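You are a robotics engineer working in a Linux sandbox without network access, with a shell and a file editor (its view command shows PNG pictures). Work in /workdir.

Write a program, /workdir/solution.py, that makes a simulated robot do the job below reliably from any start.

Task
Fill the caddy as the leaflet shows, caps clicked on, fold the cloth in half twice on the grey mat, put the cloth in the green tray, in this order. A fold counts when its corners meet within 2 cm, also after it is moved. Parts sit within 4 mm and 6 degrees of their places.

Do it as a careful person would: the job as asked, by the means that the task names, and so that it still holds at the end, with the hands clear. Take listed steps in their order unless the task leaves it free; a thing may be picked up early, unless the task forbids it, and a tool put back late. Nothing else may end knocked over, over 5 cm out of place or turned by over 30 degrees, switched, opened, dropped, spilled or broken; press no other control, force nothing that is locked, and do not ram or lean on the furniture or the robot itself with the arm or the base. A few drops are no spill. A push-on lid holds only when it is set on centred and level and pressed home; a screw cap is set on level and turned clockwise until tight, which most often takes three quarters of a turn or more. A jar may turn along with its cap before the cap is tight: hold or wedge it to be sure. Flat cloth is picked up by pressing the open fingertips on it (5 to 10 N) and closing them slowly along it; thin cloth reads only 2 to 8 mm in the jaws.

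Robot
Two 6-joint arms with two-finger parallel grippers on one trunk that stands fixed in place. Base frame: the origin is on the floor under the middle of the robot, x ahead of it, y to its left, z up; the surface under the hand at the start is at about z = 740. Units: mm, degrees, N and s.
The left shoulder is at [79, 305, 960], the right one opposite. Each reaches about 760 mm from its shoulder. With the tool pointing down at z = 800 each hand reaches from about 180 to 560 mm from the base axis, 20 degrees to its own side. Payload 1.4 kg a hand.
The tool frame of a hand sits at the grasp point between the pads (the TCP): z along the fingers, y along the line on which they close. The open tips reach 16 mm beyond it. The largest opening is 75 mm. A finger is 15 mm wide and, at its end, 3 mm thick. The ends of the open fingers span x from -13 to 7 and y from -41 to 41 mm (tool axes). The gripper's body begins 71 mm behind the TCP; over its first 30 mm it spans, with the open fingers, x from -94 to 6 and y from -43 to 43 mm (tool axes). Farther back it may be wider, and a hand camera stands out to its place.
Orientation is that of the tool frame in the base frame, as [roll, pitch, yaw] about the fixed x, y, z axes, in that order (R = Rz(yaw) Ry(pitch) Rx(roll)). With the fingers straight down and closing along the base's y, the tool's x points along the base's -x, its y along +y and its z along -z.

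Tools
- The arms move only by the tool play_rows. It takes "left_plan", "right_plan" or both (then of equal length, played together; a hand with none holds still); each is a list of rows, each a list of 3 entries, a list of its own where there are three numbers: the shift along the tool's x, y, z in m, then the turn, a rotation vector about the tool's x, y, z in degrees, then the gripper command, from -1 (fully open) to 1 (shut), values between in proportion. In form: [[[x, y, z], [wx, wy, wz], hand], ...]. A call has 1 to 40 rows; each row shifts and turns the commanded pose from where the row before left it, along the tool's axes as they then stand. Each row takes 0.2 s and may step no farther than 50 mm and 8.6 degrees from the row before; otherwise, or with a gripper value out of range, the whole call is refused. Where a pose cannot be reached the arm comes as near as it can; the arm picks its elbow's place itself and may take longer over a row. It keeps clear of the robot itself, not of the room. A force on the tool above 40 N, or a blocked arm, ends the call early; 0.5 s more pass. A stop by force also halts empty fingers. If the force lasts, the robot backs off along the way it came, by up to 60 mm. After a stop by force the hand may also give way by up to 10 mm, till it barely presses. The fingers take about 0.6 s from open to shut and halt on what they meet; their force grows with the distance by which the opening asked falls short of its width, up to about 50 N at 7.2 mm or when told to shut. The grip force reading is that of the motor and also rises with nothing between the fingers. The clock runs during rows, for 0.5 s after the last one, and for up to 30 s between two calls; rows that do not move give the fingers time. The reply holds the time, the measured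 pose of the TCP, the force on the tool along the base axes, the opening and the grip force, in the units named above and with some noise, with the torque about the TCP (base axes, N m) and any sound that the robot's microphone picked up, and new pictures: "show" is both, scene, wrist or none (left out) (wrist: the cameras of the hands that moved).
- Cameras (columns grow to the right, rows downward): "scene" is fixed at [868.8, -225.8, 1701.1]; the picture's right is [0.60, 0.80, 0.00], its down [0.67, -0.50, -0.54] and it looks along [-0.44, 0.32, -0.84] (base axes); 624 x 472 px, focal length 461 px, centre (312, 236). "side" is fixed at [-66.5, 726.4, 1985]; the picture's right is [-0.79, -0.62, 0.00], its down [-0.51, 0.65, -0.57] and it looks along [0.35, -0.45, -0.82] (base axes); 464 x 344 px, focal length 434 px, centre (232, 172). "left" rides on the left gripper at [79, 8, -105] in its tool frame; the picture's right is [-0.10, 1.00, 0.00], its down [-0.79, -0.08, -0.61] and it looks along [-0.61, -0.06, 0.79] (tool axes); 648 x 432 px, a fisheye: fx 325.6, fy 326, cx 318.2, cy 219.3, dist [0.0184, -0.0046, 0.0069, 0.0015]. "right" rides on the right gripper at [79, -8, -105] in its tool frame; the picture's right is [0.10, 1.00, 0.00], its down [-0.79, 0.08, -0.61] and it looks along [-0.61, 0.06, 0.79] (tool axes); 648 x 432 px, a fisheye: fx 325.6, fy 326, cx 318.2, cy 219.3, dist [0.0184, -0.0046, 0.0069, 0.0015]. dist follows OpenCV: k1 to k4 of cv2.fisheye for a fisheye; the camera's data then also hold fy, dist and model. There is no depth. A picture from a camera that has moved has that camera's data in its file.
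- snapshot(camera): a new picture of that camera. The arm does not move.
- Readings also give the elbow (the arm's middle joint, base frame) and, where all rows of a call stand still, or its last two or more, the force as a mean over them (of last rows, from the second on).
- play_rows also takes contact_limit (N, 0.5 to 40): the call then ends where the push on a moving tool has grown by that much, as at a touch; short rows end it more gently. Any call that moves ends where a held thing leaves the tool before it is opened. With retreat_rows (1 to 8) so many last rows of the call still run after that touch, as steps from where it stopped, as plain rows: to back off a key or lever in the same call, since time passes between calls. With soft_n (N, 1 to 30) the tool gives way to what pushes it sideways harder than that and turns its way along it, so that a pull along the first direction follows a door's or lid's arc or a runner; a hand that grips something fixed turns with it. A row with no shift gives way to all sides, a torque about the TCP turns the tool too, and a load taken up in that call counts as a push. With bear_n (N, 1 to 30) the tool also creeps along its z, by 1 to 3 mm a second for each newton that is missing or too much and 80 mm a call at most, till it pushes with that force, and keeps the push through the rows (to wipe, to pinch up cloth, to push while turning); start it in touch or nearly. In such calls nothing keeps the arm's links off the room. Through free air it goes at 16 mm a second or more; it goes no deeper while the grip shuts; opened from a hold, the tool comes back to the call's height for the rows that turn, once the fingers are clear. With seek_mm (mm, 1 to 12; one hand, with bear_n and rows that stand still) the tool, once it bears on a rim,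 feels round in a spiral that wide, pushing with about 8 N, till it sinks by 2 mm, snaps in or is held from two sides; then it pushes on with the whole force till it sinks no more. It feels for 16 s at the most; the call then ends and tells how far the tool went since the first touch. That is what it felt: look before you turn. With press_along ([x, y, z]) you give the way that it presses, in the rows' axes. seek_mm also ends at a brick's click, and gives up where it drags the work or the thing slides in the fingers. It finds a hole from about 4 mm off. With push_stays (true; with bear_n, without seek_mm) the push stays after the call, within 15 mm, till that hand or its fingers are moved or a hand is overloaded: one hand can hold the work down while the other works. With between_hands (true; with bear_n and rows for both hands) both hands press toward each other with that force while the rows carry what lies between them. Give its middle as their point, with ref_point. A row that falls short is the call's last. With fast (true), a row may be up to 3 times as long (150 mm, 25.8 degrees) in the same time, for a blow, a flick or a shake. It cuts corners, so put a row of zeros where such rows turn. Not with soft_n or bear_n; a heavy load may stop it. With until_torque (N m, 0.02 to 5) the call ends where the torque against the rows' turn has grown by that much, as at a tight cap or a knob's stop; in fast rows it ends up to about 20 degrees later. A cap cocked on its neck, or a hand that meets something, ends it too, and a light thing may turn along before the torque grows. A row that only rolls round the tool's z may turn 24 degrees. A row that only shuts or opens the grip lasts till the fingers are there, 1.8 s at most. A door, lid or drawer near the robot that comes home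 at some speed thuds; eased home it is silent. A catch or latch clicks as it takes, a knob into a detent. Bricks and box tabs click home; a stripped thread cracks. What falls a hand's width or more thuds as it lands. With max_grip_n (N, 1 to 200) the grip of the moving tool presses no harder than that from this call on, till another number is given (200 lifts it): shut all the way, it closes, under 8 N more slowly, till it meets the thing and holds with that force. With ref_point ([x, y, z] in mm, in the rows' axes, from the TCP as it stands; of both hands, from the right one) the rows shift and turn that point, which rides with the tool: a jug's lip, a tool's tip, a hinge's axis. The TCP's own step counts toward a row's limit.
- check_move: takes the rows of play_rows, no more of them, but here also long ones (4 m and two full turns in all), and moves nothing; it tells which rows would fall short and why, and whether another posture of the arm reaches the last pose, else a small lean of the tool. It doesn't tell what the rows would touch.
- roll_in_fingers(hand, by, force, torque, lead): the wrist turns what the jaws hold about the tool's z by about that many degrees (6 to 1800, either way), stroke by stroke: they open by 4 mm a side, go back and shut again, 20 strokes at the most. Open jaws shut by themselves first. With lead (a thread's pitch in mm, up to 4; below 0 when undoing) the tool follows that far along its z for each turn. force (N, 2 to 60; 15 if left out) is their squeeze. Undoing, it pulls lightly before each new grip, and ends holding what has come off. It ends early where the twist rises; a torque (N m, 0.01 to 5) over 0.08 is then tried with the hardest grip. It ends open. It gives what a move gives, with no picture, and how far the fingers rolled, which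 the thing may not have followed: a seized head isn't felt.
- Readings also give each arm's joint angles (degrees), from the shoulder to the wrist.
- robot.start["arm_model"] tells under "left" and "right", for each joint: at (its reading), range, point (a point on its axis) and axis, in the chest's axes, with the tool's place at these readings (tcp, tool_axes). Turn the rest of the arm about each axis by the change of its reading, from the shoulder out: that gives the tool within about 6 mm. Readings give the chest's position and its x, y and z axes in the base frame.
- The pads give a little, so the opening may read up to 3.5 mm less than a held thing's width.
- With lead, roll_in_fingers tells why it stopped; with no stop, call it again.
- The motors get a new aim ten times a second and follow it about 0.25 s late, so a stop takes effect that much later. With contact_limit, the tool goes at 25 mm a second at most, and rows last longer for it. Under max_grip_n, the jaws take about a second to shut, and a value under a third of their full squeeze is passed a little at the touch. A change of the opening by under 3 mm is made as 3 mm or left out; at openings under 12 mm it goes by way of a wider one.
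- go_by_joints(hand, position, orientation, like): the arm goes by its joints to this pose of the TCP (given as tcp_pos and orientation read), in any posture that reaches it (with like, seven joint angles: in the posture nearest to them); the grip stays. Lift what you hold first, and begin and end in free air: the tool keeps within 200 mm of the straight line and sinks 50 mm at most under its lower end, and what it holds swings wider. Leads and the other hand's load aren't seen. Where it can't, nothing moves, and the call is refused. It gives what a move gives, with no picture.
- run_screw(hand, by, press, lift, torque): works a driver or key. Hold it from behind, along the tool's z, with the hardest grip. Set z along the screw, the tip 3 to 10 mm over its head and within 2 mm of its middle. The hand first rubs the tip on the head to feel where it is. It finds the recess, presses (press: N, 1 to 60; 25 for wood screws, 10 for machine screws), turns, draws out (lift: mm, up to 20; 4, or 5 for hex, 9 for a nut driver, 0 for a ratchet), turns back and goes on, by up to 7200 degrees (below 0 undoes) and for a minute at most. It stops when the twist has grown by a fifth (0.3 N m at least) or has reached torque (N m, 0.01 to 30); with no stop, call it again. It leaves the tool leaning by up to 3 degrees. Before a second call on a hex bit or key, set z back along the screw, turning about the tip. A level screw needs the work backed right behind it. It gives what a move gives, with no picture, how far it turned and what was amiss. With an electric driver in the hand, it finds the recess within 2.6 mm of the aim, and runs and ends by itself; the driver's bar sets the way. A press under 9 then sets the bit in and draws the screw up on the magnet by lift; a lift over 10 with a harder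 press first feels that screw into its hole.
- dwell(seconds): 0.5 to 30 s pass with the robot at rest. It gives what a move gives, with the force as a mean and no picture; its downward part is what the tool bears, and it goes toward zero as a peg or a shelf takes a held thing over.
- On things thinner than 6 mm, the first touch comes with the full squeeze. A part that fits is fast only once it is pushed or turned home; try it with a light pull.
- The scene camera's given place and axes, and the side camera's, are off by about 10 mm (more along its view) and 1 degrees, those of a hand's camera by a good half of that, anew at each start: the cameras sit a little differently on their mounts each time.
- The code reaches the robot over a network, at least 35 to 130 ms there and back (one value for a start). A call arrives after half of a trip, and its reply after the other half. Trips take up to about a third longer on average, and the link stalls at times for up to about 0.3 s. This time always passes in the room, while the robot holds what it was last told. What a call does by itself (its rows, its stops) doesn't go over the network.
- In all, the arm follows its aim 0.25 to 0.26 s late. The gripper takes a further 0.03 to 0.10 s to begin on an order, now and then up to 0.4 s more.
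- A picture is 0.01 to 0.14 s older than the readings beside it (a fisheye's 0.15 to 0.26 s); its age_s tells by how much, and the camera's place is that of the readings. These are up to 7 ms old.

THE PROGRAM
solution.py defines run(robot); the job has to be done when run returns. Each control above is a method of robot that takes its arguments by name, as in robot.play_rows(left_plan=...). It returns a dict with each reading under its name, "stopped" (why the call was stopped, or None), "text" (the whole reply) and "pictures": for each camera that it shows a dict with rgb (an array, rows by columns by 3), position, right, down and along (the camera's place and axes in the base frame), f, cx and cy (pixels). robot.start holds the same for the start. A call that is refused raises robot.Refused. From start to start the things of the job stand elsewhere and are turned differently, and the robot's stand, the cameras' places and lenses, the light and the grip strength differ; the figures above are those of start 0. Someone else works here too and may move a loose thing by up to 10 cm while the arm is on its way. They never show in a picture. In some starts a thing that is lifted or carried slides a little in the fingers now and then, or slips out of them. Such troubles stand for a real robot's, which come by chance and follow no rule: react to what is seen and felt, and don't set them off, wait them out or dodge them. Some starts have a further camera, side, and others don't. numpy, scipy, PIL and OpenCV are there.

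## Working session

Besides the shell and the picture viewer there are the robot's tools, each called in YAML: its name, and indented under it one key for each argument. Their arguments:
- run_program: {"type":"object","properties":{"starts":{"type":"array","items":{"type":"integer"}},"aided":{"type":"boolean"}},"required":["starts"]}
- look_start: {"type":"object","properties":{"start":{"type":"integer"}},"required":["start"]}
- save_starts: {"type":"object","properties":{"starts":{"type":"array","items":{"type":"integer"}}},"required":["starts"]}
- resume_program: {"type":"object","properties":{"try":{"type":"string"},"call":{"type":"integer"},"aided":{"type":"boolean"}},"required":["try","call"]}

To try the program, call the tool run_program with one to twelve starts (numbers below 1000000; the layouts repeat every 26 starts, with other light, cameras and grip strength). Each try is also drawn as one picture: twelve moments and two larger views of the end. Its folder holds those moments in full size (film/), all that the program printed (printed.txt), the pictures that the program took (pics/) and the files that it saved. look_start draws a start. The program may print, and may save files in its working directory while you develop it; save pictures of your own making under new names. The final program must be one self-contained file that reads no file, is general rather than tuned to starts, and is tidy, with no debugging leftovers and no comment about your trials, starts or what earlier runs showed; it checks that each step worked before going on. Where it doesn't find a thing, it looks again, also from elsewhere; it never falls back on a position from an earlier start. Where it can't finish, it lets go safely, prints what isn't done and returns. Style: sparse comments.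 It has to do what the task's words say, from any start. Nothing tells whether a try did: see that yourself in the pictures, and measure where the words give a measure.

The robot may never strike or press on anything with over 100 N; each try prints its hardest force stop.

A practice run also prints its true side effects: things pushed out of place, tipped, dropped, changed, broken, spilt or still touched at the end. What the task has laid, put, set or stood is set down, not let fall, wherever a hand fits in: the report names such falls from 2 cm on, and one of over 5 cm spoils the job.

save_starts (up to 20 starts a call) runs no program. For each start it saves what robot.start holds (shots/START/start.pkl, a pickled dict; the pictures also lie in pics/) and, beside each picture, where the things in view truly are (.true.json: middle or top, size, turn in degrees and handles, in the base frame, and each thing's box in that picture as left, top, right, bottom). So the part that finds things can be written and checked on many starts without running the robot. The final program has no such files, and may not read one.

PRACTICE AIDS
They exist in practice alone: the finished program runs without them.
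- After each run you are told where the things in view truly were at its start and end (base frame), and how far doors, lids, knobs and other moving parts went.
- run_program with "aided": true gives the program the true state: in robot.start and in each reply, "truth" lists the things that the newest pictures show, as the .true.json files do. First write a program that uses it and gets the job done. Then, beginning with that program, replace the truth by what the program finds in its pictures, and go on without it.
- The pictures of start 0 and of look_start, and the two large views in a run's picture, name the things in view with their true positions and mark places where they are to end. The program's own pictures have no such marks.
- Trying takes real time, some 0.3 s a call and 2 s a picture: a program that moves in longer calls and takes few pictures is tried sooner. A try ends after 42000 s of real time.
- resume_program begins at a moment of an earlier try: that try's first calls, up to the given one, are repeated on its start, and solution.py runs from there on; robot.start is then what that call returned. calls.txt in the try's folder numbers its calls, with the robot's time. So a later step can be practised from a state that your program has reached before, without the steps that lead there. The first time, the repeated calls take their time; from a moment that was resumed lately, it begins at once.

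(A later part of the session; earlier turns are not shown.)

```bash
cd /workdir && grep -n "clicked" src/*.py | wc -l; cat uv.sh; cat var.sh; cat dev/cdbg.py 2>/dev/null | head -80; ls dev
```

```text
3
#!/bin/bash
# uv.sh RUN [tags] : (u,v,z) of c0|c1|c3 against c2
python3 - "$@" <<'PY'
import sys,glob,re,numpy as np
tags=sys.argv[2:] or ['FOLD_AGAIN','STOW']
for d in sorted(glob.glob(f'runs/{sys.argv[1]}_start*'),key=lambda d:int(d.split('start')[1].split('_')[0])):
    out=d.split('start')[1]+':'
    for l in open(d+'/out.txt',errors='ignore').read().split('\n'):
        l=re.sub(r' +',' ',l).strip();w=l.split(' ')[0]
        if w=='VARIANT' and '{}' not in l: out+=' '+re.sub(r"[' :{}]|steps.*?\],?",'',l[8:])
        if w=='FOLD_ONCE': out+=' F1 '+'|'.join(re.sub(' ','',p).rsplit(',',1)[0] for p in l.split('|')[1:3])
        if any(w.startswith(t) for t in tags) and 'SPREAD' in l:
            P=[np.array(p.split(','),float) for p in l.split('|')[1:4]];m=re.search(r'SPREAD (\d+) xy (\d+) top (\S+)',l)
            out+=' %s '%{'FOLD_AGAIN':'F2'}.get(w,w)+'|'.join('%d,%d,%d'%(round((p[0]-p[1])*.707),round((p[0]+p[1])*.707),p[2]) for p in P)+' S%s/%s'%(m[1],m[2])
        if w in('STUCK','Traceback') and not l[-1].isdigit(): out+=' '+l[:44]
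    print(out)
PY
#!/bin/bash
# var.sh FROM 'variants' builds...
echo "$1" > tmp/from; echo "$2" > tmp/variants; rm -rf tmp/lock; mkdir tmp/lock; shift 2; python3 build.py "$@"
def _corners(self):
    T = self.robot.truth
    if 'cloth' not in T or 'grey mat' not in T: return None
    m = T['grey mat']['top']; C = (self.mat * flat(m[0], m[1], MAT).inv()).carry(np.array(T['cloth']['own_corners'], float))
    if not hasattr(self, 'c0'): self.c0 = int(np.argmax(C[:, 1] - C[:, 0]))
    return np.roll(C, -self.c0, 0)[::-1 if hasattr(self, 'flipped') else 1]
def _tell(self, tag, seen=None, view=None):
    C = _corners(self); s = ''
    if view is not None: cv2.imwrite('v_%03d_%s.jpg' % (self.robot.n, tag.replace(' ', '-')), view.rgb[..., ::-1])
    if C is None: return log(tag, self.robot.n, seen)
    f = lambda c: '%4.0f,%4.0f,%3.0f|' % tuple(c @ getattr(self, 'turned', np.eye(3))); t = self.robot.truth['cloth']
    if seen is not None: s = 'err ' + ' '.join('%.1f,%.1f' % tuple((p - C[norm(C - p).argmin()])[:2]) for p in np.atleast_2d(seen))
    elif view is not None and tag[:3] in ('nea', 'far', 'end'): s = 'UNSEEN'
    two = norm(C[0] - C[1]) < 150
    log('%-12s %3d c3 %s' % (tag, self.robot.n, f(self.mat.inv().carry(C[3:])[0])), f(C[0] - C[2 if two else 3]), *((f(C[1] - C[2]), f(C[3] - C[2]), 'SPREAD %.0f xy %.0f' % (max(norm(p - q) for p, q in combinations(C, 2)), max(norm((p - q)[:2]) for p, q in combinations(C, 2)))) if two else (f(C[1] - C[2]), '%.0f %.0f' % (norm(C[0] - C[1]), norm(C[2] - C[3])))),
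        'top %.0f' % (t['top_z'] - MAT), '%.1f %.1f' % (self.left.opening, self.right.opening), s)
def _fingers(self, arm, way):
    T = arm.tool(); f = T.carry(fingertip(T.R) + np.array([[0, 1, 0], [0, -1, 0]]) * arm.opening / 2); f = f[np.argsort(f @ way)]
    if arm.opening > 15: self._f0 = f
    else: log('     pinch', arm.side, 'tilt %.0f z %.1f %.1f -> %.1f inner slid %.1f opening %.1f' % (np.degrees(np.arccos(-T.R[2, 2])), *(self._f0[:, 2] - MAT), f[0, 2] - MAT, (f[1] - self._f0[1]) @ way, arm.opening))
Motion.tell, Motion.fingers, Motion.corners = _tell, _fingers, _corners
_K = {}
def K(name, default): return _K.get(name, default)
def pick_variant():
    V = eval(open('/workdir/tmp/variants').read()); k = 0
    while True:
        try: os.mkdir('/workdir/tmp/lock/%d' % k); break
        except FileExistsError: k += 1
    _K.update(V[k % len(V)]); log('VARIANT', _K)

def _say(self, tag, arm, corner, way):
    C = _corners(self)
    if C is None: return
    F = np.array([way, np.cross(UP, way), UP]); C = (C[[2, 1, 0, 3] if norm(C[0] - C[1]) < 150 else [3, 0]] - corner) @ F.T
    T = arm.tool(); f = T.carry(fingertip(T.R) + np.array([[0, 1, 0], [0, -1, 0]]) * arm.opening / 2); f = (f[np.argsort(f @ way)] - corner) @ F.T
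    log('.%-6s' % tag, '%.0f %.0f %.1f %.1f #' % (*f[0], f[1, 2]), '|'.join('%.0f %.0f %.0f' % tuple(c) for c in C), arm.opening)
Motion.say = _say
def _trial(b):
    arm = b.right; corner, edges = b.stack; depth = K('depth', 42); way = -unit(sum(edges)); b.shot('x'); C = b.corners(); corner = level(C[2])
    say = lambda tag: (cv2.imwrite('v_%03d_%s.jpg' % (b.robot.n, tag), b.look(arm).rgb[..., ::-1]), b.say(tag, arm, corner, way))
    out = 5 - min((C - corner) @ way); arm.facing = -1
    tool = b.astride(arm, corner, way, -1, depth, 4, out)
    b.hover(arm, tool, depth + out); say('before'); b.scoop(arm, tool, way, 4)
    b.carry({arm: [arm.tool().shifted(22 * UP + 5 * way), b.holding(arm, level(arm.grasp + 15 * way, MAT + 50), way)]}, 12); say('up')
    if b.corners()[:, 2].min() < MAT + 25: raise Stuck('missed')
    spot = level(arm.grasp + 280 * way)
    b.carry({arm: [b.holding(arm, spot - back * way + up * UP, way) for back, up in [(245, 125), (190, 230), (170, 200), (130, 160), (80, 105), (35, 45), (15, 22)]]}, 12)
    b.unroll({arm: (spot, way)}, depth, 4, 3); corner = spot; say('free')
Folder.trial = _trial
ax.py
cd1.py
cd2.py
cdbg.py
cgo.py
cl.py
cl1.py
cl10.py
cl11.py
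cl12.py
cl13.py
cl14.py
cl2.py
cl3.py
cl4.py
cl5.py
cl6.py
cl7.py
cl8.py
cl9.py
cm.py
ctl1.py
dbg.py
f2.py
fallback134.txt
full.py
go.py
ls.py
old10_cloth.txt
old11_cloth.txt
old12_cloth.txt
old12_pinch.txt
old13_c_arm.txt
old13_f_things.txt
old13_i_plan.txt
old13_j_hands.txt
old13_k_caddy.txt
old13_l_pinch.txt
old13_m_cloth.txt
old2_l_pinch.txt
old2_m_cloth.txt
old3_l_pinch.txt
old3_m_cloth.txt
old4_l_pinch.txt
old4_m_cloth.txt
old5_l.txt
old5_m.txt
old6_cloth.txt
old6_pinch.txt
old7_cloth.txt
old7_pinch.txt
old8_cloth.txt
old8_pinch.txt
old9_cloth.txt
old_m_cloth.txt
ph.py
probe.py
pw.py
rec.py
sc.py
sl.py
sm.py
sp.py
st1.py
st2.py
st3.py
st4.py
surv.py
survey1.py
tw.py
wk.py
```

```bash
cd /workdir && for r in 143 144 145 146 147; do echo == $r; ./uv.sh $r freed patted | sed 's/F1 [^ ]* //' | grep patted | cut -c1-200; done; grep -n "def unit" -A3 src/a_kin.py; grep -n "^def aim" -A4 src/a_kin.py; cat dev/cgo.py dev/full.py
```

```text
== 143
4: d7 freed 5,5,16|4,3,7|-13,12,17 S25/20 patted 10,10,3|6,6,1|-8,16,8 S20/20
== 144
4: d11 freed 162,-91,-6|157,-105,-13|129,-80,-3 S189/189 patted 162,-98,-13|153,-115,-14|131,-84,-9 S192/192
== 145
0: d1 freed 9,9,9|-1,1,7|-21,-6,18 S35/34 patted 11,6,8|0,0,4|-19,-8,8 S34/34 patted 11,6,6|0,0,3|-19,-8,7 S34/34
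3: d1 freed 3,-3,6|-9,-18,5|-7,6,7 S24/24 patted 5,-1,2|-2,-15,4|-7,6,10 S22/21 patted 5,-1,2|-2,-15,4|-6,6,10 S23/22
5: d5 freed -22,13,2|-2,-2,8|-33,4,6 S34/33 patted -22,13,1|-2,-2,7|-31,4,4 S32/32 patted -22,13,1|-3,-3,7|-31,4,3 S32/32
12: d5 freed 6,-1,24|5,-5,13|-15,9,20 S26/24 patted 8,2,8|6,-4,2|-13,11,8 S25/25 patted 8,1,7|6,-4,2|-13,11,8 S25/25
18: d5 freed 21,7,24|13,-3,8|8,21,23 S33/24 patted 21,13,14|13,-1,2|10,24,22 S34/26 patted 22,13,13|13,-1,1|10,25,21 S34/27
23: d5 freed 1,3,3|-5,12,-2|-22,2,6 S24/24 patted 4,1,1|-7,14,4|-23,6,7 S29/28 patted 4,0,1|-7,14,4|-23,5,6 S28/27
== 146
0: pitch27,actsACC freed 282,-1,22|254,9,6|269,20,28 S283/282 patted 280,1,6|249,17,0|260,21,26 S280/280
3: pitch27,actsCCA freed 3,1,12|0,1,6|-3,1,15 S15/6 patted 4,2,10|1,1,5|-1,4,11 S12/4
4: pitch27,actsBCC freed 6,-3,4|4,-13,5|-1,-2,11 S14/13 patted 11,5,-1|9,-12,4|7,3,2 S18/17
5: pitch27,actsCCA freed -7,-3,3|-4,1,2|-21,7,17 S28/23 patted -6,-4,3|-3,0,2|-18,7,16 S25/19
14: pitch27,actsACC freed 3,4,24|4,0,18|-4,1,22 S25/9 patted 4,9,15|7,1,8|-2,5,13 S18/10
== 147
1: truth1 freed 269,-74,20|241,-90,5|249,-75,16 S280/280 patted 262,-74,20|236,-88,4|243,-69,19 S273/273
3: truth1 freed 0,-8,4|0,-8,2|-1,-5,7 S9/8 patted 3,-7,1|4,-6,-1|1,-8,4 S9/8
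8: truth1 freed -2,1,9|1,1,9|-1,1,11 S11/3 patted -1,1,7|2,1,6|0,4,8 S9/4
10: truth1 freed 2,-1,10|2,-2,8|-1,1,12 S12/4 patted 4,0,7|4,-1,6|2,1,9 S9/4
11: truth1 freed -2,-4,10|0,1,9|-4,9,12 S15/13 patted 1,10,12|-1,-1,8|-2,15,16 S22/16
12: truth1 freed 5,2,5|4,1,3|3,4,6 S8/5 patted 9,12,3|8,11,1|8,15,5 S18/17
13: truth1 freed 256,-23,-6|244,-30,-9|247,-17,-9 S257/257 patted 259,-24,-6|244,-30,-9|253,-10,-9 S260/260
14: truth1 freed 10,6,25|1,4,9|-4,8,9 S28/15 patted 12,6,14|2,1,1|4,13,12 S20/14
18:def unit(v):
19-    v = np.asarray(v, float)
20-    return v / np.maximum(np.linalg.norm(v, axis=-1, keepdims=True), 1e-12)
21-
58:def aim(azimuth, pitch=0., lean=0.):
59-    """Tool axes: fingers down, swung forward by pitch and sideways by lean, facing azimuth."""
60-    return rot(2, azimuth) @ rot(0, lean) @ rot(1, -pitch) @ np.diag([-1., 1., -1.])
61-
62-
def run(robot):
    robot = Rec(robot); t0 = time.time(); S = os.getcwd().split('start')[-1].split('_')[0]; f = '/workdir/tmp/cal/%s.pkl' % S
    try:
        pick_variant(); THICK.update(K('thick', {})); PRESS.update(K('press', {}))
        if robot.start['clock'] > 1: b = restore(Folder, robot); b.__dict__.setdefault('snaps', 0)
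        elif os.path.exists(f):
            b = Folder.__new__(Folder); b.__dict__.update(undump(f, robot)); b.__dict__.setdefault('snaps', 0)
            for a in b.arms: a.lead[:] = 0; a.grip = -1.; a.read(robot.start); a.order = a.q.copy()
            b.park(b.right); b.park(b.left)
        else: b = Folder(robot); b.calibrate(); dump(b.__dict__, f)
        if not b.things:
            b.furnish()
            if b.bottle.pose.p[1] < b.mat.p[1] + 275: b.find(b.caddy); b.place(b.bottle); b.park(b.left); b.park(b.right); log('CLEARED')
        b.fixtures[0] = box(-2000, 2000, -2000, 2000, 0, TABLE + 22); stage = getattr(b, 'stage', 0)
        for k, name in enumerate(K('steps', ['fold_once', 'fold_again', 'stow'])):
            if k < stage: continue
            getattr(b, name)(); b.park(b.left); b.park(b.right); b.shot(name); b.tell(name.upper()); b.stage = k + 1; checkpoint(b, name.replace('_', '-'))
    except Stuck as e: log('STUCK', e)
    except Exception: print(traceback.format_exc()[-300:]); log(traceback.format_exc())
    print('calls', robot.n, 'real %.0f' % (time.time() - t0))
def run(robot):
    robot = Rec(robot); t0 = time.time()
    try:
        pick_variant()
        b = restore(Job, robot) if robot.start['clock'] > 1 else Job(robot); stage = getattr(b, 'step', 0)
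        for k, name in enumerate(K('steps', ['survey', 'fill', 'fold_once', 'fold_again', 'stow'])):
            if k < stage: continue
            getattr(b, name)(); b.clear_off(); b.shot(name); b.step = k + 1
            if k > 1: b.tell(name.upper())
            checkpoint(b, name.replace('_', '-'))
    except Stuck as e: log('STUCK', e); print('STUCK', e); b.give_up()
    except Exception: print(traceback.format_exc()[-300:]); log(traceback.format_exc())
    print('calls', robot.n, 'real %.0f' % (time.time() - t0))
```

```bash
cd /workdir && cat > e1.py <<'EOF'
from ed import sub, block
block('src/l_pinch.py', "    def overlook(self, arm, spot):", "        cost, good = norm", '''    def watch(self, arm, spot, offset=200 * UP):
        """A picture of a spot from about so far off, between the open fingers."""
        draw = lambda low, high: self.chance.uniform(low, high, 3000)
        R = turn(np.degrees(np.cross(UP, unit(offset)))) @ aim(draw(-150, 150), draw(-32, -20), draw(-20, 20))
        aside = np.c_[draw(-40, 40), draw(-40, 40), draw(-10, 10)]
        q = arm.joints(Pose(spot + offset + aside - R @ arm.mount.p, R))
''')
s=open('src/m_cloth.py').read().replace('self.overlook(','self.watch(');open('src/m_cloth.py','w').write(s)
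block('src/m_cloth.py', "            outmost = corner if outmost is None else level(outmost, corner[2])\n", "            self.pat(self.right, top", '''            if top is None or not tries_left:
                break
            jutting = 0 if outmost is None else max((outmost - corner) @ out - 6, 0)
            shift = corner + np.clip((top - corner) @ out, -3 - jutting, -2) * out - top
            if norm(shift) < K('close', 7):
                break
''')
sub('src/m_cloth.py', "lies on the corners below; returns the outmost corner.", "lies on the corners below.")
block('src/m_cloth.py', "        for more in (0, 3, 6):\n", "            self.hover(arm, grip(spot, 70), 70)", '''        self.watch(self.left, corner, 80 * edges[0] - 200 * edges[1] + 230 * UP)
        for depth in K('d', (6, 9, 12, 16)):
            spot = corner - depth * out
''')
block('src/m_cloth.py', "            if self.straddle(arm, grip(spot, width)):", "            self.carry({arm: [arm.tool()] * 4}, 5, 45)", '''            if self.straddle(arm, grip(spot, width)):
                self.tell('gripped')  # dev
                down, lift = arm.tool(), self.trailing(level(self.tip(arm)), out, K('lift', [(0, 20), (6, 45), (20, 70)]))
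                with suppress(Slipped):
                    self.carry({arm: lift}, 8)
                    view = self.look(self.left)
                    self.tell('lifted', None, view)  # dev
                    if arm.opening > HELD and not self.left_behind(view, corner - 6 * out, rot(2, -12) @ -out):
                        return self.park(self.left)
                    self.carry({arm: lift[::-1] + [down.shifted(2 * UP)]}, 8, free=False)
''')
block('src/m_cloth.py', "        self.tell('freed'", "    def stow(self):", '''        self.tell('freed')  # dev
        return spot, way

    def flatten(self, corner, out):
        """Pats the corners down if they stand up, which shows from a slant."""
        edges = rot(2, np.array([45, -45])) @ out
        for back in K('pats', (20, 12)):
            views = [self.watch(self.right, corner, offset) for offset in (200 * UP, 170 * (UP - out))]
            tips = [cloth_corner([view], corner, *edges, corner[2], 60) for view in views]
            self.tell('above', None, views[0]); self.tell('aslant', None, views[1])  # dev
            if any(tip is None for tip in tips):
                return
            slopes = [(tip - view.pose.p) @ out / (view.pose.p - corner)[2] for tip, view in zip(tips, views)]
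            height = (tips[1] - tips[0]) @ out / (slopes[1] - slopes[0])
            log('    height %.0f' % height, (self.corners()[[2, 1, 0, 3], 2] - corner[2]).round())  # dev
            if height < K('stand', 17):
                return
            self.pat(self.right, corner - back * out + 3 * UP, out)
            self.tell('patted')  # dev

''')
sub('src/m_cloth.py', "        self.tow()\n", "        self.flatten(*self.tow())\n")
EOF
python3 e1.py; sed -n '/def nip/,/def tow/p' src/m_cloth.py; cat reach.sh; cat t34.py
```

```text
    def nip(self, corner, edges):
        """The right hand takes the very tips of the corners between its fingers, which twists them but leaves no crease."""
        arm, out = self.right, unit(sum(edges))
        arm.facing = -1
        grip = lambda spot, width: self.posture(arm, spot, np.cross(UP, out), -1, [0], K('pitch', 27), width, [40 * UP], (0, -8, 8, -16, 16))
        self.watch(self.left, corner, 80 * edges[0] - 200 * edges[1] + 230 * UP)
        for depth in K('d', (6, 9, 12, 16)):
            spot = corner - depth * out
            self.hover(arm, grip(spot, 70), 70)
            view = self.look(arm)
            outmost = cloth_corner([view], corner, *edges, MAT + 5)
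            self.tell('stack', [corner] + [outmost] * (outmost is not None), view)  # dev
            width = 56 if outmost is None else np.clip(26 + 2.83 * max(edges @ (outmost - spot)), 50, 72)
            self.grip([arm], width)
            if self.straddle(arm, grip(spot, width)):
                self.tell('gripped')  # dev
                down, lift = arm.tool(), self.trailing(level(self.tip(arm)), out, K('lift', [(0, 20), (6, 45), (20, 70)]))
                with suppress(Slipped):
                    self.carry({arm: lift}, 8)
                    view = self.look(self.left)
                    self.tell('lifted', None, view)  # dev
                    if arm.opening > HELD and not self.left_behind(view, corner - 6 * out, rot(2, -12) @ -out):
                        return self.park(self.left)
                    self.carry({arm: lift[::-1] + [down.shifted(2 * UP)]}, 8, free=False)
            self.carry({arm: [arm.tool()] * 4}, 5, 45)
            self.rise(arm)
        raise Stuck('the corners of the pack could not be picked up')

    def tow(self):
rm -f tmp/o_range*; for r in "range(0,13)" "range(13,26)"; do python3 t34.py "{}" "$r" > "tmp/o_$r.txt" 2>&1 & done; wait; cat tmp/o_range* | sed -E 's/  */ /g; s/\. / /g; s/\.]/]/g; s/tilt//g; s/ gap [0-9]* \|//g; s/site//; s/once//; s/\[-?0 -?0\]//g; s/\(-?[0-9]+\)//g; s/ ov[0-9]\b//g; s/  +/ /g' > tmp/reach.txt; grep -c stow tmp/reach.txt; grep -E "STUCK|Error|^(1|18) " tmp/reach.txt | cut -c1-220
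# offline reach test of the cloth stages over layouts (perfect perception, no contact)
import sys, re, numpy as np, off, camlib
src = open('solution.py').read(); G = {'__name__': 'x'}; exec(src, G); globals().update({k: v for k, v in G.items() if k[0] != '_'})
import os; os.makedirs('tmp/mock', exist_ok=True); os.chdir('tmp/mock')
if len(sys.argv) > 1: G['_K'].update(eval(sys.argv[1]))
class Fake(Folder):
    worst = 0; tight = 99
    def play(s, orders, grips=None, **o):
        for a, O in orders.items():
            if not np.isfinite(O).all(): raise Stuck('nan')
            s.worst = max(s.worst, np.degrees(np.arccos(-a.tool(np.array(O)).R[:, 2, 2])).max() if a.tool(O[-1]).p[2] < 800 else 0)
            a.order = np.array(O[-1]); a.q = a.order - STICTION * a.lead
            if grips is not None: a.grip = grips[-1]; a.opening = max(4, (1 - a.grip) * 37.5)
        s.tight = min(s.tight, gap(s.left.solids(), s.right.balls(s.right.q, s.right.opening)))
    def look(s, a): return None
    def tell(s, *a): pass
    def shot(s, *a): pass
    def fingers(s, *a): pass
    def find(s, t): pass
    def straddle(s, a, t): Folder.straddle(s, a, t); return True
    def posture(s, arm, spot, way, *a, **k): s.last = (arm.side, spot.round(), round(bearing(way)), a[0]); return Folder.posture(s, arm, spot, way, *a, **k)
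    def corners(s): return np.full((4, 3), 999.)
    def near_corners(s): return dict(zip(s.arms, [s.on_mat(max(-160, 285 - s.mat.p[0]), y) for y in (154, -154)] if hasattr(s, 'flipped') else s.Q))
    def left_behind(s, *a): return False
    def overlook(s, a, p):
        Folder.overlook(s, a, p); print(" ov%.0f" % norm(((a.tool() * a.mount).p - p)[:2]), end="")
G["top_corner"] = lambda v, c, o: c - 15 * o; G["_K"]["slides"] = 1; G['cloth_corner'] = lambda v, c, *a: c; G['log'] = lambda *a: print('   ', *a, end='') if 'drape' in a[0] or 'site' in a[0] or 'tray' in a[0] else None
for S in eval(sys.argv[2]) if len(sys.argv) > 2 else range(26):
    b = Fake.__new__(Fake); b.__dict__.update(undump('/workdir/tmp/cal/3.pkl')); T = camlib.truth(S)
    for a in b.arms: a.q = PARK[a.side].copy(); a.order = a.q.copy()
    b.mat = flat(*T['grey mat']['top'][:2], MAT); b.tray = Thing('tray', TRAY, 'green'); b.tray.pose = flat(*T['tray']['top'][:2], TABLE, T['tray']['yaw'])
    b.caddy = Thing('caddy', CADDY); b.caddy.pose = flat(*T['marker caddy']['centre'][:2], TABLE, T['marker caddy']['yaw']); b.things = [b.tray, b.caddy]; b.markers = [Thing(i, MARKER, i) for i in INKS]; b.bottle = Thing('b', BOTTLE); b.eraser = Thing('e', ERASER)
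    for t in b.markers + [b.bottle, b.eraser]: t.pose = b.seat(t).poses()[0]; b.things.append(t)
    b.fixtures = [box(-2000, 2000, -2000, 2000, 0, TABLE + 22)]; C = np.array(T['cloth']['own_corners'], float); C[:, 2] = MAT; b.Q = np.roll(C, -np.argmax(C[:, 1] - C[:, 0]), 0)
    print(S, end=' ')
    for name in ('fold_once', 'fold_again', 'stow'):
        b.worst, b.tight = 0, 99
        try: getattr(b, name)(); print(name[-4:], 'tilt %.0f gap %.0f' % (b.worst, b.tight), end=' | '); b.park(b.left); b.park(b.right)
        except Stuck as e:
            import traceback; print(name, 'STUCK', e, [f.name for f in traceback.extract_tb(e.__traceback__)][-3:], b.last, end=''); break
    print()
```

```bash
cd /workdir && python3 - <<'EOF'
from ed import sub, block
sub('t34.py', "    def look(s, a): return None\n", "    def look(s, a):\n        import types; return types.SimpleNamespace(pose=a.tool() * a.mount)\n")
block('t34.py', "    def overlook(s, a, p):", 'G["top_corner"]', '''    def watch(s, a, p, o=200 * UP):
        v = Folder.watch(s, a, p, o); print(" ov%.0f" % norm(((a.tool() * a.mount).p - p - o)[:2]), end=""); return v
''')
EOF
./var.sh none "[dict()]" dbg cdbg cgo && time bash reach.sh; cut -c1-200 tmp/reach.txt | sed 's/.*gain//' | head -26
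```

```text
26
0 [-20 7] left 27 ov5gain 27 tray 0 -2 -> -10 ov6stow STUCK the cloth is out of reach ['<lambda>', 'posture', 'posture'] ('right', array([488., -90., 742]), 50, -1)
1 [-20 7] right 39 ov5gain 27 tray 27 6 -> -14 stow STUCK no camera can be brought over the cloth ['nip', 'watch', 'watch'] ('right', array([ 555., -598., 754]), 6, -1)
2 [ 0 22] left 27 ov3gain 33 tray 0 -13 -> -11 ov7stow STUCK the cloth is out of reach ['<lambda>', 'posture', 'posture'] ('right', array([ 508., -125., 742]), 50, -1)
3 [ 0 -8] left 27 ov3gain 36 tray 6 0 -> -10 ov16stow STUCK the cloth is out of reach ['<lambda>', 'posture', 'posture'] ('right', array([ 508., -155., 742]), 50, -1)
4 [0 7] left 27 ov5gain 27 tray 3 2 -> -11 ov6stow STUCK the cloth is out of reach ['<lambda>', 'posture', 'posture'] ('right', array([508., -90., 742]), 50, -1)
5 [0 7] right 27 ov3gain 23 tray 0 5 -> -10 ov16stow STUCK the cloth is out of reach ['<lambda>', 'posture', 'posture'] ('right', array([ 458., -240., 742]), 50, -1)
6 [ 0 22] left 27 ov3gain 27 tray 0 -5 -> -10 ov6stow STUCK the cloth is out of reach ['<lambda>', 'posture', 'posture'] ('right', array([ 458., -125., 742]), 50, -1)
7 [-20 22] left 27 ov3gain 36 tray 0 7 -> -12 ov16stow STUCK the cloth is out of reach ['<lambda>', 'posture', 'posture'] ('right', array([ 488., -175., 742]), 50, -1)
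8 [0 7] left 27 ov5gain 27 tray 0 1 -> -11 ov6stow STUCK the cloth is out of reach ['<lambda>', 'posture', 'posture'] ('right', array([508., -90., 742]), 50, -1)
9 [ 0 22] left 27 ov3gain 33 tray 3 -9 -> -11 ov7stow STUCK the cloth is out of reach ['<lambda>', 'posture', 'posture'] ('right', array([ 508., -125., 742]), 50, -1)
10 [0 7] left 27 ov3gain 33 tray 3 14 -> -11 ov16stow STUCK the cloth is out of reach ['<lambda>', 'posture', 'posture'] ('right', array([ 508., -140., 742]), 50, -1)
11 [0 7] left 27 ov3gain 33 tray 3 -7 -> -11 ov16stow STUCK the cloth is out of reach ['<lambda>', 'posture', 'posture'] ('right', array([ 508., -140., 742]), 50, -1)
12 [-20 7] left 27 ov3gain 27 tray 17 [ 0 -0] -17 -> -14 ov6stow STUCK the cloth is out of reach ['<lambda>', 'posture', 'posture'] ('right', array([538., -40., 742]), 50, -1)
13 [0 7] left 27 ov5gain 27 tray 0 -1 -> -11 ov6stow STUCK the cloth is out of reach ['<lambda>', 'posture', 'posture'] ('right', array([508., -90., 742]), 50, -1)
14 [-20 22] left 27 ov3gain 36 tray 15 -2 -> -10 ov16stow STUCK the cloth is out of reach ['<lambda>', 'posture', 'posture'] ('right', array([ 488., -175., 742]), 50, -1)
15 [-20 22] left 27 ov3gain 36 tray 0 1 -> -10 ov16stow STUCK the cloth is out of reach ['<lambda>', 'posture', 'posture'] ('right', array([ 488., -175., 742]), 50, -1)
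16 [20 -8] right 27 ov3gain 23 tray 12 13 -> -9 ov25stow STUCK the cloth is out of reach ['<lambda>', 'posture', 'posture'] ('right', array([ 478., -255., 742]), 50, -1)
17 [-20 7] left 27 ov3gain 39 tray 0 4 -> -11 ov16stow STUCK the cloth is out of reach ['<lambda>', 'posture', 'posture'] ('right', array([ 488., -190., 742]), 50, -1)
18 [-20 22] left 27 ov5gain 52 tray 24 -6 -> -14 ov41stow STUCK the cloth is out of reach ['<lambda>', 'posture', 'posture'] ('right', array([ 588., -125., 742]), 50, -1)
19 [ 0 22] left 27 ov3gain 33 tray 0 8 -> -11 ov7stow STUCK the cloth is out of reach ['<lambda>', 'posture', 'posture'] ('right', array([ 508., -125., 742]), 50, -1)
20 [20 22] left 27 ov3gain 34 tray 0 -12 -> -10 ov10stow STUCK the cloth is out of reach ['<lambda>', 'posture', 'posture'] ('right', array([ 478., -175., 742]), 50, -1)
21 [-20 22] left 27 ov3gain 36 tray 12 4 -> -10 ov16stow STUCK the cloth is out of reach ['<lambda>', 'posture', 'posture'] ('right', array([ 488., -175., 742]), 50, -1)
22 [-20 -8] right 27 ov3gain 39 tray 0 -1 -> -14 stow STUCK no camera can be brought over the cloth ['nip', 'watch', 'watch'] ('right', array([ 510., -441., 754]), -1, -1)
23 [-20 -8] right 27 ov3gain 28 tray 0 -8 -> -10 ov35stow STUCK the cloth is out of reach ['<lambda>', 'posture', 'posture'] ('right', array([ 488., -255., 742]), 50, -1)
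24 [20 -8] right 27 ov3gain 23 tray 3 -15 -> -9 ov25stow STUCK the cloth is out of reach ['<lambda>', 'posture', 'posture'] ('right', array([ 478., -255., 742]), 50, -1)
25 [-20 -8] left 27 ov3gain 43 tray 0 4 -> -9 ov16stow STUCK the cloth is out of reach ['<lambda>', 'posture', 'posture'] ('right', array([ 488., -205., 742]), 50, -1)
 27 tray 0 -2 -> -10 ov6stow STUCK the cloth is out of reach ['<lambda>', 'posture', 'posture'] ('right', array([488., -90., 742]), 50, -1)
 27 tray 27 6 -> -14 stow STUCK no camera can be brought over the cloth ['nip', 'watch', 'watch'] ('right', array([ 555., -598., 754]), 6, -1)
 33 tray 0 -13 -> -11 ov7stow STUCK the cloth is out of reach ['<lambda>', 'posture', 'posture'] ('right', array([ 508., -125., 742]), 50, -1)
 36 tray 6 0 -> -10 ov16stow STUCK the cloth is out of reach ['<lambda>', 'posture', 'posture'] ('right', array([ 508., -155., 742]), 50, -1)
 27 tray 3 2 -> -11 ov6stow STUCK the cloth is out of reach ['<lambda>', 'posture', 'posture'] ('right', array([508., -90., 742]), 50, -1)
 23 tray 0 5 -> -10 ov16stow STUCK the cloth is out of reach ['<lambda>', 'posture', 'posture'] ('right', array([ 458., -240., 742]), 50, -1)
 27 tray 0 -5 -> -10 ov6stow STUCK the cloth is out of reach ['<lambda>', 'posture', 'posture'] ('right', array([ 458., -125., 742]), 50, -1)
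 36 tray 0 7 -> -12 ov16stow STUCK the cloth is out of reach ['<lambda>', 'posture', 'posture'] ('right', array([ 488., -175., 742]), 50, -1)
 27 tray 0 1 -> -11 ov6stow STUCK the cloth is out of reach ['<lambda>', 'posture', 'posture'] ('right', array([508., -90., 742]), 50, -1)
 33 tray 3 -9 -> -11 ov7stow STUCK the cloth is out of reach ['<lambda>', 'posture', 'posture'] ('right', array([ 508., -125., 742]), 50, -1)
 33 tray 3 14 -> -11 ov16stow STUCK the cloth is out of reach ['<lambda>', 'posture', 'posture'] ('right', array([ 508., -140., 742]), 50, -1)
 33 tray 3 -7 -> -11 ov16stow STUCK the cloth is out of reach ['<lambda>', 'posture', 'posture'] ('right', array([ 508., -140., 742]), 50, -1)
 27 tray 17 [ 0 -0] -17 -> -14 ov6stow STUCK the cloth is out of reach ['<lambda>', 'posture', 'posture'] ('right', array([538., -40., 742]), 50, -1)
 27 tray 0 -1 -> -11 ov6stow STUCK the cloth is out of reach ['<lambda>', 'posture', 'posture'] ('right', array([508., -90., 742]), 50, -1)
 36 tray 15 -2 -> -10 ov16stow STUCK the cloth is out of reach ['<lambda>', 'posture', 'posture'] ('right', array([ 488., -175., 742]), 50, -1)
 36 tray 0 1 -> -10 ov16stow STUCK the cloth is out of reach ['<lambda>', 'posture', 'posture'] ('right', array([ 488., -175., 742]), 50, -1)
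 23 tray 12 13 -> -9 ov25stow STUCK the cloth is out of reach ['<lambda>', 'posture', 'posture'] ('right', array([ 478., -255., 742]), 50, -1)
 39 tray 0 4 -> -11 ov16stow STUCK the cloth is out of reach ['<lambda>', 'posture', 'posture'] ('right', array([ 488., -190., 742]), 50, -1)
 52 tray 24 -6 -> -14 ov41stow STUCK the cloth is out of reach ['<lambda>', 'posture', 'posture'] ('right', array([ 588., -125., 742]), 50, -1)
 33 tray 0 8 -> -11 ov7stow STUCK the cloth is out of reach ['<lambda>', 'posture', 'posture'] ('right', array([ 508., -125., 742]), 50, -1)
 34 tray 0 -12 -> -10 ov10stow STUCK the cloth is out of reach ['<lambda>', 'posture', 'posture'] ('right', array([ 478., -175., 742]), 50, -1)
 36 tray 12 4 -> -10 ov16stow STUCK the cloth is out of reach ['<lambda>', 'posture', 'posture'] ('right', array([ 488., -175., 742]), 50, -1)
 39 tray 0 -1 -> -14 stow STUCK no camera can be brought over the cloth ['nip', 'watch', 'watch'] ('right', array([ 510., -441., 754]), -1, -1)
 28 tray 0 -8 -> -10 ov35stow STUCK the cloth is out of reach ['<lambda>', 'posture', 'posture'] ('right', array([ 488., -255., 742]), 50, -1)
 23 tray 3 -15 -> -9 ov25stow STUCK the cloth is out of reach ['<lambda>', 'posture', 'posture'] ('right', array([ 478., -255., 742]), 50, -1)
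 43 tray 0 4 -> -9 ov16stow STUCK the cloth is out of reach ['<lambda>', 'posture', 'posture'] ('right', array([ 488., -205., 742]), 50, -1)
real	1m28.617s
user	2m48.377s
sys	0m5.641s
```

```bash
cd /workdir && python3 - <<'EOF'
from ed import sub, block
sub('src/m_cloth.py', "80 * edges[0] - 200 * edges[1] + 230 * UP", "80 * edges[0] - 330 * edges[1] + 250 * UP")
sub('src/l_pinch.py', "aside = np.c_[draw(-40, 40), draw(-40, 40), draw(-10, 10)]", "aside = norm(offset) * np.c_[draw(-.2, .2), draw(-.2, .2), draw(-.05, .05)]")
EOF
./var.sh none "[dict()]" dbg cdbg cgo && bash reach.sh | head -8; cut -c1-200 tmp/reach.txt | sed -E 's/ .*gain//; s/tray[^o]*//g' | cut -c1-50 | paste - - 
```

```text
26
1 [-20 7] right 39 ov5gain 27 tray 27 6 -> -14 ov87 drape skew -29 42 ov38 tray 15 -14 -> -4 stow 46 
18 [-20 22] left 27 ov5gain 52 tray 24 -6 -> -14 ov14 drape skew -14 42 tray 29 -14 -> -6 stow 45 
0 27 ow 45 	1 27 ov87 drape skew -29 42 ov38 ow 46 
2 33 ow 45 	3 36 ow 45 
4 27 ow 45 	5 23 ov11 ow 45 
6 27 ow 45 	7 36 ow 45 
8 27 ow 45 	9 33 ow 45 
10 33 ow 45 	11 33 ow 45 
12 27 ow 45 	13 27 ow 45 
14 36 ow 45 	15 36 ow 45 
16 23 ov18 ow 45 	17 39 ow 45 
18 52 ov14 drape skew -14 42 ow 45 	19 33 ow 45 
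20 34 ow 45 	21 36 ow 45 
22 39 ov18 ow 45 	23 28 ov18 ow 45 
24 23 ov18 ow 45 	25 43 ov10 ow 45 
```

```bash
cd /workdir
./var.sh none "[dict(),dict(),dict(d=(0,8,11,14))]" dbg cdbg cgo
```

```text
(no output)
```

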